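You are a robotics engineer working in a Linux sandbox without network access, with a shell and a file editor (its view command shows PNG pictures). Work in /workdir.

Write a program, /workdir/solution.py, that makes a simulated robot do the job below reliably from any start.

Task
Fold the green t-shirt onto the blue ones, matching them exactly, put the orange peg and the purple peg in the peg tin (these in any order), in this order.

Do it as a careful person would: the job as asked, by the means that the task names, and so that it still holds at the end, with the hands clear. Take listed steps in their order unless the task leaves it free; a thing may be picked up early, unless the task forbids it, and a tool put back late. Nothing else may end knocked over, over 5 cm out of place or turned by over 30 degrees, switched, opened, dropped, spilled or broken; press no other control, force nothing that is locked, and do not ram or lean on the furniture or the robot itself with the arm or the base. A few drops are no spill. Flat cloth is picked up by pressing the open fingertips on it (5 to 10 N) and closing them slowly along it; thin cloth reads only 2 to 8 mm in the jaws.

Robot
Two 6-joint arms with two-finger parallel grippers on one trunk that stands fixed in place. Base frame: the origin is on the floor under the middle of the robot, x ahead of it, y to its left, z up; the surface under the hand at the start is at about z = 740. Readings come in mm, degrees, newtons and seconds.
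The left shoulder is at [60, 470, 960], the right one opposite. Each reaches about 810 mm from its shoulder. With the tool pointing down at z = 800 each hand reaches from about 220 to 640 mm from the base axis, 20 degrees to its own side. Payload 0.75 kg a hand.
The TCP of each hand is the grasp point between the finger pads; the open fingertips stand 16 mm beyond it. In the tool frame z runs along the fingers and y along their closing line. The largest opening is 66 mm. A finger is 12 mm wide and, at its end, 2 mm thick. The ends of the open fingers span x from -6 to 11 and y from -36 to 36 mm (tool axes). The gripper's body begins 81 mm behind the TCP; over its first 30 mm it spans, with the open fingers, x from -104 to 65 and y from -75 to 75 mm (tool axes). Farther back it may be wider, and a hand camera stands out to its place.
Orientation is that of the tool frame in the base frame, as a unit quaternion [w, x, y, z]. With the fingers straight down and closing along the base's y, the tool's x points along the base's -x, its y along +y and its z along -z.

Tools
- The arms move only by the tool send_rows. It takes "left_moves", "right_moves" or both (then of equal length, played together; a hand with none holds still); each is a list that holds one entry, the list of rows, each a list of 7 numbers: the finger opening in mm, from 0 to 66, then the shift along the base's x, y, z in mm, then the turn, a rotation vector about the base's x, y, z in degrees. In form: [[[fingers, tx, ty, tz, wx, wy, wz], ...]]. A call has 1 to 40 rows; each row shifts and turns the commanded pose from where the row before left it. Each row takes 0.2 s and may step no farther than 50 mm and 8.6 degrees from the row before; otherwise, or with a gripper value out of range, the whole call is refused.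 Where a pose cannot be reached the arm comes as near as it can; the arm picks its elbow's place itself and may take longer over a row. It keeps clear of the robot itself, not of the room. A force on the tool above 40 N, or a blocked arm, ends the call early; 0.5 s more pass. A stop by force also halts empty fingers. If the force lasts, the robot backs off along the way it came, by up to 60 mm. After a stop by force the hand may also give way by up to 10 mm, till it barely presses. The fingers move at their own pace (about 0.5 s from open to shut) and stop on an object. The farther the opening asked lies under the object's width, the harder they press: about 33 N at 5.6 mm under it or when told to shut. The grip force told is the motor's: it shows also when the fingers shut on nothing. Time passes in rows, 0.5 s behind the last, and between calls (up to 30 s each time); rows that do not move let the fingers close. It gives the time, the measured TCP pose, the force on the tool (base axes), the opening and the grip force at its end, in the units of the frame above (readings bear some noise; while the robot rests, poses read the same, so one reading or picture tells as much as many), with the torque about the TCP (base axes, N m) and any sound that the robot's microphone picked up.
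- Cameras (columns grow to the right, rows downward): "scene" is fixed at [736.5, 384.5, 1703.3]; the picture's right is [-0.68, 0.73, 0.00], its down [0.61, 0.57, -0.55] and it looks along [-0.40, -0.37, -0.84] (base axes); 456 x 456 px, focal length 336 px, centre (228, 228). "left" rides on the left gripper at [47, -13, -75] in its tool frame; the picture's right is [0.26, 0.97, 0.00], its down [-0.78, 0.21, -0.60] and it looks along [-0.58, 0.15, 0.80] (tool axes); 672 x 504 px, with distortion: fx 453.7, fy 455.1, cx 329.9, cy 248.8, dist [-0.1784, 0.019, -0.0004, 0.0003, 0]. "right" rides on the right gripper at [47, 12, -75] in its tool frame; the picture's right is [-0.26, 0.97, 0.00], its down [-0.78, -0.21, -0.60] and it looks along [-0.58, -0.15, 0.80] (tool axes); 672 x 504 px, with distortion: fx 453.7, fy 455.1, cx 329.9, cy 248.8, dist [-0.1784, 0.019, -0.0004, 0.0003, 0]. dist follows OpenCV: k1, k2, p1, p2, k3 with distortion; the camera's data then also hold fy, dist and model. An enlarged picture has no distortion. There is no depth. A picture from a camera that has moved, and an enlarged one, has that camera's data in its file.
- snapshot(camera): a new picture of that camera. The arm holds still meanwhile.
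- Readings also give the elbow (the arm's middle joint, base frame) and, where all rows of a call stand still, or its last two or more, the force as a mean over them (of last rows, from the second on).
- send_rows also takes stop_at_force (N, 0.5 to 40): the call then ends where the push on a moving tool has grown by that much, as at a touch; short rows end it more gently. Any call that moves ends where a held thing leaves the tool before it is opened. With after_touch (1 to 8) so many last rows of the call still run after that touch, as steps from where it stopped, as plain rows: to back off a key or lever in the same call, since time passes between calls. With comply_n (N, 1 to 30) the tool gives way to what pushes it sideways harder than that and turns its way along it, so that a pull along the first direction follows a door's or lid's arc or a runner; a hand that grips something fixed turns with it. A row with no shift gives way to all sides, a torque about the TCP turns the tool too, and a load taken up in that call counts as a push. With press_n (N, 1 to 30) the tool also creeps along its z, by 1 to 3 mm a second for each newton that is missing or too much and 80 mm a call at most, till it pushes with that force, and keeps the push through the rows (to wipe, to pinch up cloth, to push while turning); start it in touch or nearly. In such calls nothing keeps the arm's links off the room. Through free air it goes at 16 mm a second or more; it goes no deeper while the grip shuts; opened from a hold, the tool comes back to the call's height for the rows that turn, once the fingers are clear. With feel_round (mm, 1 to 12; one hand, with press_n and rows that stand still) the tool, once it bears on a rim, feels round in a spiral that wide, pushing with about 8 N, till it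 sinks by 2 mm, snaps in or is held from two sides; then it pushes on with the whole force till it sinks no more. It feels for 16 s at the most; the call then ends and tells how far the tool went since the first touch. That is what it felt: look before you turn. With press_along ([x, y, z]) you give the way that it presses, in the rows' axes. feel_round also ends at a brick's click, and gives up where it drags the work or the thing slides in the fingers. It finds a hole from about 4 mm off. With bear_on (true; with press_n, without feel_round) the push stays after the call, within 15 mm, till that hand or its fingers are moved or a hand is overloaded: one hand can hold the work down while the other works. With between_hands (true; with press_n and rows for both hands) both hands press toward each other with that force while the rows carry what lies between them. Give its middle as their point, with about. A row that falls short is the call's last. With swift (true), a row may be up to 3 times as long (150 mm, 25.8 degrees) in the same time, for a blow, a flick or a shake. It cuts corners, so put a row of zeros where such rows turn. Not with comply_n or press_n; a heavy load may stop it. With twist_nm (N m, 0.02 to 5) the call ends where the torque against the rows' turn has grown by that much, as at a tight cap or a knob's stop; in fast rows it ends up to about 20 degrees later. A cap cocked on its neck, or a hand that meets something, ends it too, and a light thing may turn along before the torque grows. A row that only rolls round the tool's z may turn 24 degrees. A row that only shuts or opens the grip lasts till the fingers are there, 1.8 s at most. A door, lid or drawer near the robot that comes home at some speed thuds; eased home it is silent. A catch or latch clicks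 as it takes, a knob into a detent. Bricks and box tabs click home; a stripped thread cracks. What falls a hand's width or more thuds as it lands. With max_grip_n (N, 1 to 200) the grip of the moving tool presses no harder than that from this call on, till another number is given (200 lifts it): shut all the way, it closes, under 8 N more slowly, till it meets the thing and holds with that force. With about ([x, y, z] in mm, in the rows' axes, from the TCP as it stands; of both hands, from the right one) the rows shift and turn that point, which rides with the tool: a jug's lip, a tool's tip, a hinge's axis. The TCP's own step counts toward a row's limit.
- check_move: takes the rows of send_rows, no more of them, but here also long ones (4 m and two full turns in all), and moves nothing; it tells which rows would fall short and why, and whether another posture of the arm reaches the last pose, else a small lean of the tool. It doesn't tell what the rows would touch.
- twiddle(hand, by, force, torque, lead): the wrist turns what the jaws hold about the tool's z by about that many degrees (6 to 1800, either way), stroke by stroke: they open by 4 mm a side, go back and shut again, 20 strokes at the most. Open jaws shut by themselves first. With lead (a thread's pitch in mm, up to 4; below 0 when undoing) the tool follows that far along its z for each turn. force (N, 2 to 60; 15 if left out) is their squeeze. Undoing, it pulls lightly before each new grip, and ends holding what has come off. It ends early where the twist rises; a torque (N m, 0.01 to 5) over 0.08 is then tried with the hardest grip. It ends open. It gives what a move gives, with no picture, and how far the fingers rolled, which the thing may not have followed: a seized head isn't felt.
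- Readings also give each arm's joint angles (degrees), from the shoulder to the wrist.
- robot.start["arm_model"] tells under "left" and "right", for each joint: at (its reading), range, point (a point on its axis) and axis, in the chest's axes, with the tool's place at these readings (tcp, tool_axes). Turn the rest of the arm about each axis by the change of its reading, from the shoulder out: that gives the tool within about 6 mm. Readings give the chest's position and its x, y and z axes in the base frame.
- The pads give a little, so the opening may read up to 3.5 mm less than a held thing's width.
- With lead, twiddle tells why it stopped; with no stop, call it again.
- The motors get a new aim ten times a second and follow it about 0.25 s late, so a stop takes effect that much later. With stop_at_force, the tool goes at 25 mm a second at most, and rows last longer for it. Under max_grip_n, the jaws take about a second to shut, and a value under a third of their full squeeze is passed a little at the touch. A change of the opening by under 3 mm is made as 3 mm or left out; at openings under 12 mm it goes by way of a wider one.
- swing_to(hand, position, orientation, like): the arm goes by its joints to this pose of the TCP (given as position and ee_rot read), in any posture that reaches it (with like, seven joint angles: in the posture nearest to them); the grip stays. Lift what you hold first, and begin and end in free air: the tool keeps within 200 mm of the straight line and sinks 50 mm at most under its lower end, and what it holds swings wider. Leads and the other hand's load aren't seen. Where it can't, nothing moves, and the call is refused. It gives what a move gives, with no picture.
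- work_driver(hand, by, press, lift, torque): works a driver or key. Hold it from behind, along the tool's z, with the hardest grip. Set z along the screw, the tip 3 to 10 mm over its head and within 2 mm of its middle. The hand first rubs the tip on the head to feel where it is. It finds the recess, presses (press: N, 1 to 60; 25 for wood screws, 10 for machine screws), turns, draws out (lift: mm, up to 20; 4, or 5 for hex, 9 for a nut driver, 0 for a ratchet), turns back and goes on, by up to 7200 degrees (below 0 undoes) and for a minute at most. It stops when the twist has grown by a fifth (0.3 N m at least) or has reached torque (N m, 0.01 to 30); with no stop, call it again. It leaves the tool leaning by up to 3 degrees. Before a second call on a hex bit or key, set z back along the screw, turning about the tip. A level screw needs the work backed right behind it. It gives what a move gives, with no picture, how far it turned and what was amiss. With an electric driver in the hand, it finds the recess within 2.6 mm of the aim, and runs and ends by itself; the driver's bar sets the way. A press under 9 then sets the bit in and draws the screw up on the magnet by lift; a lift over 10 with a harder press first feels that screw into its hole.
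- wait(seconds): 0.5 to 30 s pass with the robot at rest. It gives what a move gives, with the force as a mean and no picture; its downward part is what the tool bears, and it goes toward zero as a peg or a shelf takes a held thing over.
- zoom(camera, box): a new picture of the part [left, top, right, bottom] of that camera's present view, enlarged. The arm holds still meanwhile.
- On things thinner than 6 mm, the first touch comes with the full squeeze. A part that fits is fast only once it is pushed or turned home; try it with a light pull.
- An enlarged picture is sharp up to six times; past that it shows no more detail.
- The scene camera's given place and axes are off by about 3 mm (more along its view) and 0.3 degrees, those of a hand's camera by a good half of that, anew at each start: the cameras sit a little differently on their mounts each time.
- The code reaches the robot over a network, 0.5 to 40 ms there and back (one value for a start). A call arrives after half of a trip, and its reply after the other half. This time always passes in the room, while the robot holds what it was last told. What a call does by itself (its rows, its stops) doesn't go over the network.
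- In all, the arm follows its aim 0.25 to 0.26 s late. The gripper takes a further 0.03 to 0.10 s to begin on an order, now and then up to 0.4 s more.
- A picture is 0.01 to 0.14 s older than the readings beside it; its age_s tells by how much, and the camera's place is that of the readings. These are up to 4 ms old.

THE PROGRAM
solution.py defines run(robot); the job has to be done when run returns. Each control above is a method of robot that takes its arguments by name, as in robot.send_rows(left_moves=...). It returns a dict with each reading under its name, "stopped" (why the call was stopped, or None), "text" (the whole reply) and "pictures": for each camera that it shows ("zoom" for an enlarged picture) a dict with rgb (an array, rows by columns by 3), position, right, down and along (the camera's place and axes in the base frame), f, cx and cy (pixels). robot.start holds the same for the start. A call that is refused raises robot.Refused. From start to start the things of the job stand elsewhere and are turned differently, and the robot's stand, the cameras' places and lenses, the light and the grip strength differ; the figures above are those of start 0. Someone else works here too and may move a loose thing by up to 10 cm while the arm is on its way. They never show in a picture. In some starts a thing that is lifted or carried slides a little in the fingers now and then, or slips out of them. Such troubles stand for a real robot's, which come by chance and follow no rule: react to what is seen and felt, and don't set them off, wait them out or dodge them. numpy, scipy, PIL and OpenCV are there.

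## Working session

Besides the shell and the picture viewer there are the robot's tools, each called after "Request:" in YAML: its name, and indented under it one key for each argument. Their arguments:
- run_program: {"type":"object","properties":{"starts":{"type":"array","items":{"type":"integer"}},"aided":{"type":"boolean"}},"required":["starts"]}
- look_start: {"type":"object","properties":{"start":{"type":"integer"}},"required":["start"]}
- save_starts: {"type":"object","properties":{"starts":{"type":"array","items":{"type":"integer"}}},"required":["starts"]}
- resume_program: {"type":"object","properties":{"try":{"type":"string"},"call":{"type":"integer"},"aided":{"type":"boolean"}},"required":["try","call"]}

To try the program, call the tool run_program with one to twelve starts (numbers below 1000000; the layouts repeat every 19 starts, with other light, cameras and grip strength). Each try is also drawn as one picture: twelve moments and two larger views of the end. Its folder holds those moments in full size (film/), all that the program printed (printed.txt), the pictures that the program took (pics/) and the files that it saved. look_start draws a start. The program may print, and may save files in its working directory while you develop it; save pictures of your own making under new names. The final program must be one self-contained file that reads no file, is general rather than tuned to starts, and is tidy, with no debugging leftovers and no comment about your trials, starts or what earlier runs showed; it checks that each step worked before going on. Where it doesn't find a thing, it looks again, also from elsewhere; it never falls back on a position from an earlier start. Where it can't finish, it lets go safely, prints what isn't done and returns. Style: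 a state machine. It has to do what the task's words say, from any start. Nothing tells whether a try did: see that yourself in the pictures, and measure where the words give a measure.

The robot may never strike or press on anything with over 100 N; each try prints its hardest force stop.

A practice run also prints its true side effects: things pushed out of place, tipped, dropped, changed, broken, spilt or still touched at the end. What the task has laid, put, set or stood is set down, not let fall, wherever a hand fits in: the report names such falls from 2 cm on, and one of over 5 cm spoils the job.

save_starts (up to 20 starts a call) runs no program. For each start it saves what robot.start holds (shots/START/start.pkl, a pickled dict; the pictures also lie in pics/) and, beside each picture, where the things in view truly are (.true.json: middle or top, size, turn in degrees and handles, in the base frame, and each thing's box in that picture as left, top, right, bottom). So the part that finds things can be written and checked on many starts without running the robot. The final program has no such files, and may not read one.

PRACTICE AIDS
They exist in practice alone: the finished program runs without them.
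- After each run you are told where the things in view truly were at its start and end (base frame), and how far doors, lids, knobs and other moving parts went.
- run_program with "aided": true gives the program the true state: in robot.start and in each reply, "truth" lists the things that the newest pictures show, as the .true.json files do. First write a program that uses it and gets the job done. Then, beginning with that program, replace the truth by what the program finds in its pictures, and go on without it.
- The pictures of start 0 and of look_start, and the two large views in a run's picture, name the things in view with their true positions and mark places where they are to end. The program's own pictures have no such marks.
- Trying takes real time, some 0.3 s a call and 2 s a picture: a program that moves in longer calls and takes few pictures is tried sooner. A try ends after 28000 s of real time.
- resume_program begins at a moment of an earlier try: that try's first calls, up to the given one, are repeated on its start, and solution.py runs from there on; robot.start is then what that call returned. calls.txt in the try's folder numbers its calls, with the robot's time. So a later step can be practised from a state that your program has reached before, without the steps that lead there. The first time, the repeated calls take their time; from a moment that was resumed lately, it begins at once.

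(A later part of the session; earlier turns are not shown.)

Request:
run_program:
  starts: [513,514,515,516,519,521,524,525,526,529,530,531]
  aided: true

```text
start 513: the program ran to its end; ended at 324 s after 176 calls; force stops 0; side effects: none; picture: runs/037_start513/film.png
truly, at the start (base frame, mm): green t-shirt middle [413.0, -20.0, 742.0], its own corners (two of the hem, then the upper outer ends) [[182.0, -187.0, 742.0], [182.0, 146.0, 742.0], [528.0, 232.0, 743.0], [528.0, -272.0, 743.0]], the middle of its top edge [616.0, -20.0, 742.0], 100% lying open; orange peg middle [314.0, 396.0, 748.0], turned 149.0 degrees; wash tin top [575.0, -424.0, 744.0], turned -77.0 degrees; purple peg middle [386.0, 224.0, 748.0], turned -138.0 degrees; folded blue t-shirt middle [295.0, -439.0, 771.0], turned -93.0 degrees; peg tin middle [575.0, -424.0, 762.0], turned -77.0 degrees
truly, at the end (base frame, mm): green t-shirt middle [295.0, -436.0, 795.0], its own corners (two of the hem, then the upper outer ends) [[391.0, -375.0, 788.0], [393.0, -500.0, 788.0], [331.0, -381.0, 792.0], [321.0, -474.0, 791.0]], the middle of its top edge [399.0, -436.0, 790.0], 27% lying open; orange peg middle [565.0, -431.0, 752.0], turned -79.0 degrees; wash tin top [575.0, -424.0, 744.0], turned -78.0 degrees; purple peg middle [590.0, -424.0, 752.0], turned 101.0 degrees; folded blue t-shirt middle [295.0, -439.0, 771.0], turned -93.0 degrees; peg tin middle [575.0, -424.0, 762.0], turned -78.0 degrees

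start 514: the program ran to its end; ended at 321 s after 173 calls; force stops 0; side effects: none; picture: runs/037_start514/film.png
truly, at the start (base frame, mm): green t-shirt middle [424.0, -20.0, 742.0], its own corners (two of the hem, then the upper outer ends) [[193.0, -187.0, 742.0], [193.0, 146.0, 742.0], [539.0, 232.0, 743.0], [538.0, -272.0, 743.0]], the middle of its top edge [627.0, -20.0, 742.0], 100% lying open; orange peg middle [334.0, 308.0, 748.0], turned -90.0 degrees; wash tin top [569.0, -369.0, 744.0], turned -101.0 degrees; purple peg middle [605.0, 288.0, 748.0], turned -101.0 degrees; folded blue t-shirt middle [307.0, -436.0, 771.0], turned -89.0 degrees
truly, at the end (base frame, mm): green t-shirt middle [305.0, -434.0, 796.0], its own corners (two of the hem, then the upper outer ends) [[413.0, -366.0, 787.0], [399.0, -484.0, 800.0], [338.0, -381.0, 799.0], [325.0, -446.0, 790.0]], the middle of its top edge [405.0, -430.0, 797.0], 26% lying open; orange peg middle [585.0, -378.0, 752.0], turned 79.0 degrees; wash tin top [567.0, -369.0, 744.0], turned -101.0 degrees; purple peg middle [555.0, -370.0, 752.0], turned 76.0 degrees; folded blue t-shirt middle [307.0, -436.0, 771.0], turned -89.0 degrees; folded blue t-shirt middle [305.0, -433.0, 750.0], turned -91.0 degrees; peg tin middle [567.0, -369.0, 762.0], turned -101.0 degrees

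start 515: the program ran to its end; ended at 294 s after 171 calls; force stops 0; side effects: none; picture: runs/037_start515/film.png
truly, at the start (base frame, mm): green t-shirt middle [413.0, -20.0, 742.0], its own corners (two of the hem, then the upper outer ends) [[181.0, -187.0, 742.0], [182.0, 146.0, 742.0], [528.0, 232.0, 743.0], [528.0, -273.0, 743.0]], the middle of its top edge [616.0, -20.0, 742.0], 100% lying open; orange peg middle [288.0, 395.0, 748.0], turned 141.0 degrees; wash tin top [592.0, -334.0, 744.0], turned -86.0 degrees; purple peg middle [367.0, 299.0, 748.0], turned -8.0 degrees; folded blue t-shirt middle [295.0, -422.0, 771.0], turned -92.0 degrees; folded blue t-shirt middle [294.0, -421.0, 750.0], turned -95.0 degrees; peg tin middle [592.0, -334.0, 762.0], turned -86.0 degrees
truly, at the end (base frame, mm): green t-shirt middle [309.0, -416.0, 795.0], its own corners (two of the hem, then the upper outer ends) [[402.0, -355.0, 785.0], [398.0, -472.0, 787.0], [356.0, -373.0, 786.0], [334.0, -429.0, 790.0]], the middle of its top edge [413.0, -416.0, 789.0], 27% lying open; orange peg middle [576.0, -335.0, 752.0], turned -89.0 degrees; wash tin top [589.0, -335.0, 744.0], turned -87.0 degrees; purple peg middle [610.0, -339.0, 752.0], turned -97.0 degrees; folded blue t-shirt middle [296.0, -427.0, 771.0], turned -95.0 degrees; folded blue t-shirt middle [294.0, -422.0, 750.0], turned -95.0 degrees; peg tin middle [589.0, -335.0, 762.0], turned -87.0 degrees

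start 516: the program ran to its end; ended at 344 s after 209 calls; force stops 0; side effects: none; picture: runs/037_start516/film.png
truly, at the start (base frame, mm): green t-shirt middle [417.0, -95.0, 742.0], its own corners (two of the hem, then the upper outer ends) [[182.0, -257.0, 742.0], [189.0, 76.0, 742.0], [537.0, 155.0, 743.0], [527.0, -350.0, 743.0]], the middle of its top edge [620.0, -99.0, 742.0], 100% lying open; orange peg middle [329.0, 299.0, 748.0], turned -3.0 degrees; wash tin top [598.0, -514.0, 744.0], turned -73.0 degrees; purple peg middle [210.0, 186.0, 748.0], turned -177.0 degrees
truly, at the end (base frame, mm): green t-shirt middle [304.0, -574.0, 797.0], its own corners (two of the hem, then the upper outer ends) [[412.0, -505.0, 787.0], [400.0, -640.0, 788.0], [329.0, -524.0, 799.0], [325.0, -599.0, 790.0]], the middle of its top edge [405.0, -563.0, 796.0], 26% lying open; orange peg middle [609.0, -508.0, 752.0], turned -77.0 degrees; wash tin top [595.0, -514.0, 744.0], turned -73.0 degrees; purple peg middle [585.0, -520.0, 752.0], turned 108.0 degrees; peg tin middle [595.0, -514.0, 762.0], turned -73.0 degrees; folded blue t-shirt middle [308.0, -574.0, 771.0], turned -90.0 degrees; folded blue t-shirt middle [306.0, -572.0, 750.0], turned -93.0 degrees

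start 519: the program ran to its end; ended at 450 s after 250 calls; force stops 0; side effects: none; picture: runs/037_start519/film.png
truly, at the start (base frame, mm): green t-shirt middle [463.0, -120.0, 742.0], its own corners (two of the hem, then the upper outer ends) [[231.0, -287.0, 742.0], [232.0, 46.0, 742.0], [578.0, 132.0, 743.0], [578.0, -373.0, 743.0]], the middle of its top edge [666.0, -120.0, 742.0], 100% lying open; orange peg middle [288.0, 130.0, 748.0], turned 6.0 degrees; wash tin top [663.0, -448.0, 744.0], turned -58.0 degrees; purple peg middle [430.0, 161.0, 748.0], turned -80.0 degrees
truly, at the end (base frame, mm): green t-shirt middle [342.0, -562.0, 796.0], its own corners (two of the hem, then the upper outer ends) [[460.0, -523.0, 793.0], [423.0, -652.0, 789.0], [379.0, -496.0, 796.0], [370.0, -571.0, 791.0]], the middle of its top edge [447.0, -553.0, 791.0], 27% lying open; orange peg middle [674.0, -441.0, 752.0], turned -67.0 degrees; wash tin top [658.0, -452.0, 744.0], turned -60.0 degrees; purple peg middle [649.0, -456.0, 752.0], turned -62.0 degrees; peg tin middle [658.0, -452.0, 762.0], turned -60.0 degrees; folded blue t-shirt middle [345.0, -565.0, 771.0], turned -92.0 degrees; folded blue t-shirt middle [344.0, -564.0, 750.0], turned -94.0 degrees

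start 521: the program ran to its end; ended at 362 s after 207 calls; force stops 0; side effects: none; picture: runs/037_start521/film.png
truly, at the start (base frame, mm): green t-shirt middle [413.0, -20.0, 742.0], its own corners (two of the hem, then the upper outer ends) [[182.0, -187.0, 742.0], [182.0, 146.0, 742.0], [528.0, 232.0, 743.0], [528.0, -272.0, 743.0]], the middle of its top edge [616.0, -20.0, 742.0], 100% lying open; orange peg middle [311.0, 220.0, 748.0], turned 22.0 degrees; wash tin top [560.0, -358.0, 744.0], turned -89.0 degrees; purple peg middle [409.0, 325.0, 748.0], turned -80.0 degrees
truly, at the end (base frame, mm): green t-shirt middle [300.0, -444.0, 796.0], its own corners (two of the hem, then the upper outer ends) [[404.0, -384.0, 788.0], [381.0, -503.0, 787.0], [336.0, -391.0, 798.0], [320.0, -452.0, 792.0]], the middle of its top edge [403.0, -438.0, 790.0], 25% lying open; orange peg middle [547.0, -358.0, 752.0], turned -94.0 degrees; wash tin top [559.0, -358.0, 744.0], turned -90.0 degrees; purple peg middle [579.0, -362.0, 752.0], turned 91.0 degrees; peg tin middle [559.0, -358.0, 762.0], turned -90.0 degrees; folded blue t-shirt middle [304.0, -436.0, 771.0], turned -93.0 degrees; folded blue t-shirt middle [303.0, -436.0, 750.0], turned -96.0 degrees; potted basil middle [797.0, -710.0, 822.0], turned -90.0 degrees

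start 524: the program ran to its end; ended at 359 s after 206 calls; force stops 0; side effects: none; picture: runs/037_start524/film.png
truly, at the start (base frame, mm): green t-shirt middle [463.0, -70.0, 742.0], its own corners (two of the hem, then the upper outer ends) [[231.0, -237.0, 742.0], [232.0, 96.0, 742.0], [578.0, 182.0, 743.0], [578.0, -323.0, 743.0]], the middle of its top edge [666.0, -70.0, 742.0], 100% lying open; orange peg middle [402.0, 181.0, 748.0], turned -123.0 degrees; wash tin top [607.0, -446.0, 744.0], turned -70.0 degrees; purple peg middle [568.0, 286.0, 748.0], turned 64.0 degrees; folded blue t-shirt middle [346.0, -487.0, 771.0], turned -89.0 degrees; folded blue t-shirt middle [344.0, -484.0, 750.0], turned -91.0 degrees; peg tin middle [607.0, -446.0, 762.0], turned -70.0 degrees
truly, at the end (base frame, mm): green t-shirt middle [342.0, -490.0, 796.0], its own corners (two of the hem, then the upper outer ends) [[437.0, -419.0, 788.0], [428.0, -554.0, 787.0], [370.0, -425.0, 796.0], [365.0, -523.0, 791.0]], the middle of its top edge [448.0, -485.0, 790.0], 27% lying open; orange peg middle [616.0, -443.0, 752.0], turned 112.0 degrees; wash tin top [607.0, -446.0, 744.0], turned -70.0 degrees; purple peg middle [589.0, -457.0, 752.0], turned -68.0 degrees; folded blue t-shirt middle [346.0, -487.0, 771.0], turned -89.0 degrees; folded blue t-shirt middle [344.0, -484.0, 750.0], turned -91.0 degrees; peg tin middle [607.0, -446.0, 762.0], turned -70.0 degrees

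start 525: the program ran to its end; ended at 389 s after 225 calls; force stops 0; side effects: none; picture: runs/037_start525/film.png
truly, at the start (base frame, mm): green t-shirt middle [413.0, -20.0, 742.0], its own corners (two of the hem, then the upper outer ends) [[182.0, -187.0, 742.0], [182.0, 146.0, 742.0], [528.0, 232.0, 743.0], [528.0, -272.0, 743.0]], the middle of its top edge [616.0, -20.0, 742.0], 100% lying open; orange peg middle [284.0, 188.0, 748.0], turned 148.0 degrees; wash tin top [559.0, -361.0, 744.0], turned -90.0 degrees; purple peg middle [538.0, 329.0, 748.0], turned 50.0 degrees; peg tin middle [559.0, -361.0, 762.0], turned -90.0 degrees; folded blue t-shirt middle [295.0, -390.0, 771.0], turned -89.0 degrees; folded blue t-shirt middle [293.0, -387.0, 750.0], turned -92.0 degrees; potted basil middle [797.0, -710.0, 822.0], turned -90.0 degrees
truly, at the end (base frame, mm): green t-shirt middle [304.0, -375.0, 795.0], its own corners (two of the hem, then the upper outer ends) [[390.0, -309.0, 786.0], [400.0, -407.0, 791.0], [341.0, -340.0, 786.0], [331.0, -395.0, 790.0]], the middle of its top edge [402.0, -373.0, 793.0], 26% lying open; orange peg middle [567.0, -361.0, 752.0], turned -90.0 degrees; wash tin top [559.0, -361.0, 744.0], turned -90.0 degrees; purple peg middle [549.0, -361.0, 752.0], turned 88.0 degrees; folded blue t-shirt middle [295.0, -390.0, 771.0], turned -89.0 degrees; folded blue t-shirt middle [293.0, -387.0, 750.0], turned -92.0 degrees; peg tin middle [559.0, -361.0, 762.0], turned -90.0 degrees

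start 526: the program ran to its end; ended at 381 s after 220 calls; force stops 0; side effects: none; picture: runs/037_start526/film.png
truly, at the start (base frame, mm): green t-shirt middle [485.0, -169.0, 742.0], its own corners (two of the hem, then the upper outer ends) [[250.0, -330.0, 742.0], [257.0, 2.0, 742.0], [606.0, 80.0, 743.0], [594.0, -424.0, 743.0]], the middle of its top edge [688.0, -174.0, 742.0], 100% lying open; orange peg middle [401.0, 99.0, 748.0], turned 128.0 degrees; wash tin top [652.0, -477.0, 744.0], turned -83.0 degrees; purple peg middle [359.0, 218.0, 748.0], turned -62.0 degrees; folded blue t-shirt middle [358.0, -564.0, 771.0], turned -89.0 degrees; folded blue t-shirt middle [356.0, -561.0, 750.0], turned -91.0 degrees; peg tin middle [652.0, -477.0, 762.0], turned -83.0 degrees
truly, at the end (base frame, mm): green t-shirt middle [352.0, -569.0, 796.0], its own corners (two of the hem, then the upper outer ends) [[447.0, -526.0, 789.0], [430.0, -632.0, 787.0], [393.0, -515.0, 797.0], [387.0, -593.0, 790.0]], the middle of its top edge [460.0, -558.0, 789.0], 26% lying open; orange peg middle [643.0, -482.0, 752.0], turned -83.0 degrees; wash tin top [653.0, -477.0, 744.0], turned -83.0 degrees; purple peg middle [666.0, -483.0, 752.0], turned 97.0 degrees; folded blue t-shirt middle [358.0, -564.0, 771.0], turned -89.0 degrees; peg tin middle [653.0, -477.0, 762.0], turned -83.0 degrees; folded blue t-shirt middle [356.0, -561.0, 750.0], turned -91.0 degrees

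start 529: the program ran to its end; ended at 325 s after 192 calls; force stops 0; side effects: none; picture: runs/037_start529/film.png
truly, at the start (base frame, mm): green t-shirt middle [440.0, -44.0, 742.0], its own corners (two of the hem, then the upper outer ends) [[215.0, -219.0, 742.0], [203.0, 113.0, 742.0], [541.0, 207.0, 758.0], [563.0, -291.0, 744.0]], the middle of its top edge [643.0, -36.0, 742.0], 100% lying open; orange peg middle [369.0, 350.0, 748.0], turned 124.0 degrees; wash tin top [580.0, -418.0, 744.0], turned -72.0 degrees; purple peg middle [504.0, 226.0, 748.0], turned 160.0 degrees; folded blue t-shirt middle [310.0, -431.0, 771.0], turned -86.0 degrees; folded blue t-shirt middle [310.0, -426.0, 750.0], turned -88.0 degrees
truly, at the end (base frame, mm): green t-shirt middle [308.0, -422.0, 795.0], its own corners (two of the hem, then the upper outer ends) [[404.0, -358.0, 788.0], [390.0, -456.0, 789.0], [339.0, -384.0, 786.0], [333.0, -449.0, 790.0]], the middle of its top edge [411.0, -415.0, 790.0], 27% lying open; orange peg middle [591.0, -419.0, 752.0], turned -70.0 degrees; wash tin top [581.0, -417.0, 744.0], turned -73.0 degrees; purple peg middle [557.0, -421.0, 752.0], turned 104.0 degrees; folded blue t-shirt middle [310.0, -431.0, 771.0], turned -86.0 degrees; peg tin middle [581.0, -417.0, 762.0], turned -73.0 degrees

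start 530: the program ran to its end; ended at 321 s after 175 calls; force stops 0; side effects: none; picture: runs/037_start530/film.png
truly, at the start (base frame, mm): green t-shirt middle [480.0, -72.0, 742.0], its own corners (two of the hem, then the upper outer ends) [[240.0, -226.0, 742.0], [258.0, 107.0, 742.0], [604.0, 173.0, 743.0], [582.0, -329.0, 743.0]], the middle of its top edge [683.0, -82.0, 742.0], 100% lying open; orange peg middle [267.0, 279.0, 748.0], turned 96.0 degrees; wash tin top [620.0, -440.0, 744.0], turned -79.0 degrees; purple peg middle [433.0, 344.0, 748.0], turned 36.0 degrees
truly, at the end (base frame, mm): green t-shirt middle [338.0, -524.0, 796.0], its own corners (two of the hem, then the upper outer ends) [[447.0, -499.0, 796.0], [417.0, -594.0, 787.0], [378.0, -470.0, 795.0], [362.0, -550.0, 790.0]], the middle of its top edge [445.0, -524.0, 792.0], 25% lying open; orange peg middle [641.0, -441.0, 752.0], turned -89.0 degrees; wash tin top [616.0, -442.0, 744.0], turned -81.0 degrees; purple peg middle [604.0, -448.0, 752.0], turned -82.0 degrees; folded blue t-shirt middle [342.0, -511.0, 771.0], turned -93.0 degrees; folded blue t-shirt middle [341.0, -511.0, 750.0], turned -96.0 degrees; peg tin middle [616.0, -442.0, 762.0], turned -81.0 degrees

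start 531: the program ran to its end; ended at 354 s after 211 calls; force stops 0; side effects: none; picture: runs/037_start531/film.png
truly, at the start (base frame, mm): green t-shirt middle [413.0, -70.0, 742.0], its own corners (two of the hem, then the upper outer ends) [[181.0, -237.0, 742.0], [182.0, 96.0, 742.0], [528.0, 182.0, 743.0], [528.0, -323.0, 743.0]], the middle of its top edge [616.0, -70.0, 742.0], 100% lying open; orange peg middle [290.0, 143.0, 748.0], turned -10.0 degrees; wash tin top [564.0, -460.0, 744.0], turned -86.0 degrees; purple peg middle [454.0, 206.0, 748.0], turned 23.0 degrees; folded blue t-shirt middle [299.0, -485.0, 771.0], turned -90.0 degrees; folded blue t-shirt middle [283.0, -481.0, 750.0], turned -92.0 degrees
truly, at the end (base frame, mm): green t-shirt middle [302.0, -487.0, 795.0], its own corners (two of the hem, then the upper outer ends) [[413.0, -422.0, 787.0], [379.0, -580.0, 788.0], [339.0, -441.0, 796.0], [332.0, -511.0, 790.0]], the middle of its top edge [406.0, -478.0, 790.0], 27% lying open; orange peg middle [588.0, -459.0, 752.0], turned -85.0 degrees; wash tin top [567.0, -460.0, 744.0], turned -85.0 degrees; purple peg middle [556.0, -465.0, 752.0], turned -88.0 degrees; folded blue t-shirt middle [299.0, -485.0, 771.0], turned -90.0 degrees; folded blue t-shirt middle [283.0, -481.0, 750.0], turned -92.0 degrees; peg tin middle [567.0, -460.0, 762.0], turned -85.0 degrees
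```

```bash
cd /workdir; ls; ls dev; wc -l dev/*.py solution.py
```

```text
__pycache__
dev
pics
runs
shots
solution.py
start0
cal.py
design.py
e.py
endm.py
fake.py
flip.py
hook.py
kin.py
lay.py
lib.py
lib0.py
main.py
mk.sh
multi.py
off.py
old30
p1_base.py
p2_see.py
p3_move.py
p4_job.py
pk.sh
probe.py
recal.py
rs.py
sep.py
seq.py
show.py
stg.py
view.py
vv.py
wid.py
    42 dev/cal.py
    82 dev/design.py
     2 dev/e.py
    18 dev/endm.py
    63 dev/fake.py
    14 dev/flip.py
   132 dev/hook.py
    25 dev/kin.py
    14 dev/lay.py
   267 dev/lib.py
     8 dev/lib0.py
  1303 dev/main.py
    13 dev/multi.py
    15 dev/off.py
   100 dev/p1_base.py
   329 dev/p2_see.py
   328 dev/p3_move.py
   546 dev/p4_job.py
    37 dev/probe.py
    33 dev/recal.py
     7 dev/rs.py
    11 dev/sep.py
    20 dev/seq.py
     8 dev/show.py
    16 dev/stg.py
    34 dev/view.py
    11 dev/vv.py
    14 dev/wid.py
  1437 solution.py
  4929 total
```

```bash
cd /workdir; python3 dev/endm.py 037; ls -d */ | head -50
```

```text
513 over n,r,f,l [-12  -1   6  11] size [222 198] yaw L,R,N,rect [6 1 2 2] fill 0.78 nearx 193.58989660746056 dc [0 3] top 823.0 pile err [ 3.  4. -0.]
514 over n,r,f,l [-2  7 -3  4] size [223 200] yaw L,R,N,rect [  2  -5 -10  -3] fill 0.78 nearx 196.22422663019347 dc [-2  2] top 822.0 pile err [-5.  2.  1.]
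515 over n,r,f,l [-10  -9   8  25] size [226 205] yaw L,R,N,rect [10 -2  5  4] fill 0.77 nearx 196.76043597687567 dc [13 11] top 818.0 pile err [-8.  5.  2.]
516 over n,r,f,l [-10   8  -4   4] size [215 201] yaw L,R,N,rect [5 1 0 0] fill 0.77 nearx 203.21561503532644 dc [-4  0] top 832.0 pile err [-2.  7. -0.]
519 over n,r,f,l [-12   5  -1  10] size [216 204] yaw L,R,N,rect [ 6 -4  1 -1] fill 0.87 nearx 241.76639532213284 dc [-3  3] top 842.0 pile err [-0.  3. -0.]
521 over n,r,f,l [-12   4   4   0] size [221 193] yaw L,R,N,rect [6 1 2 2] fill 0.78 nearx 202.40503353995678 dc [-4 -8] top 822.0 pile err [8. 4. 1.]
524 over n,r,f,l [-14   4   5  10] size [220 203] yaw L,R,N,rect [ 7 -1  2  2] fill 0.88 nearx 245.1431773600837 dc [-4 -3] top 837.0 pile err [ 4. 18.  1.]
525 over n,r,f,l [-16  -7   8  32] size [221 214] yaw L,R,N,rect [10 -4  3  3] fill 0.85 nearx 194.95298066108592 dc [ 9 15] top 822.0 pile err [-2.  2.  0.]
526 over n,r,f,l [-6  2  0  4] size [223 194] yaw L,R,N,rect [ 5 -3 -2 -2] fill 0.78 nearx 251.15276062098212 dc [-6 -5] top 830.0 pile err [4. 6. 0.]
529 over n,r,f,l [ 2  3  0 13] size [231 205] yaw L,R,N,rect [  1  -6 -12  -5] fill 0.76 nearx 198.15735730065666 dc [-2  9] top 818.0 pile err [-7.  1. -1.]
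530 over n,r,f,l [ -9  13  -2 -13] size [219 189] yaw L,R,N,rect [ 4  0  0 -1] fill 0.78 nearx 231.85378752512662 dc [ -4 -13] top 830.0 pile err [-1.  2.  0.]
531 over n,r,f,l [-5 13  3  1] size [227 203] yaw L,R,N,rect [  3  -7 -11  -4] fill 0.76 nearx 189.44460782137776 dc [ 3 -2] top 826.0 pile err [-5.  2. -0.]
mean [-8.9  3.5  1.9  8.3  5.5 -2.4 -1.7 -0.3] sd [ 5.   6.6  4.  11.4  2.7  2.7  5.7  2.8]
__pycache__/
dev/
pics/
runs/
shots/
start0/
```

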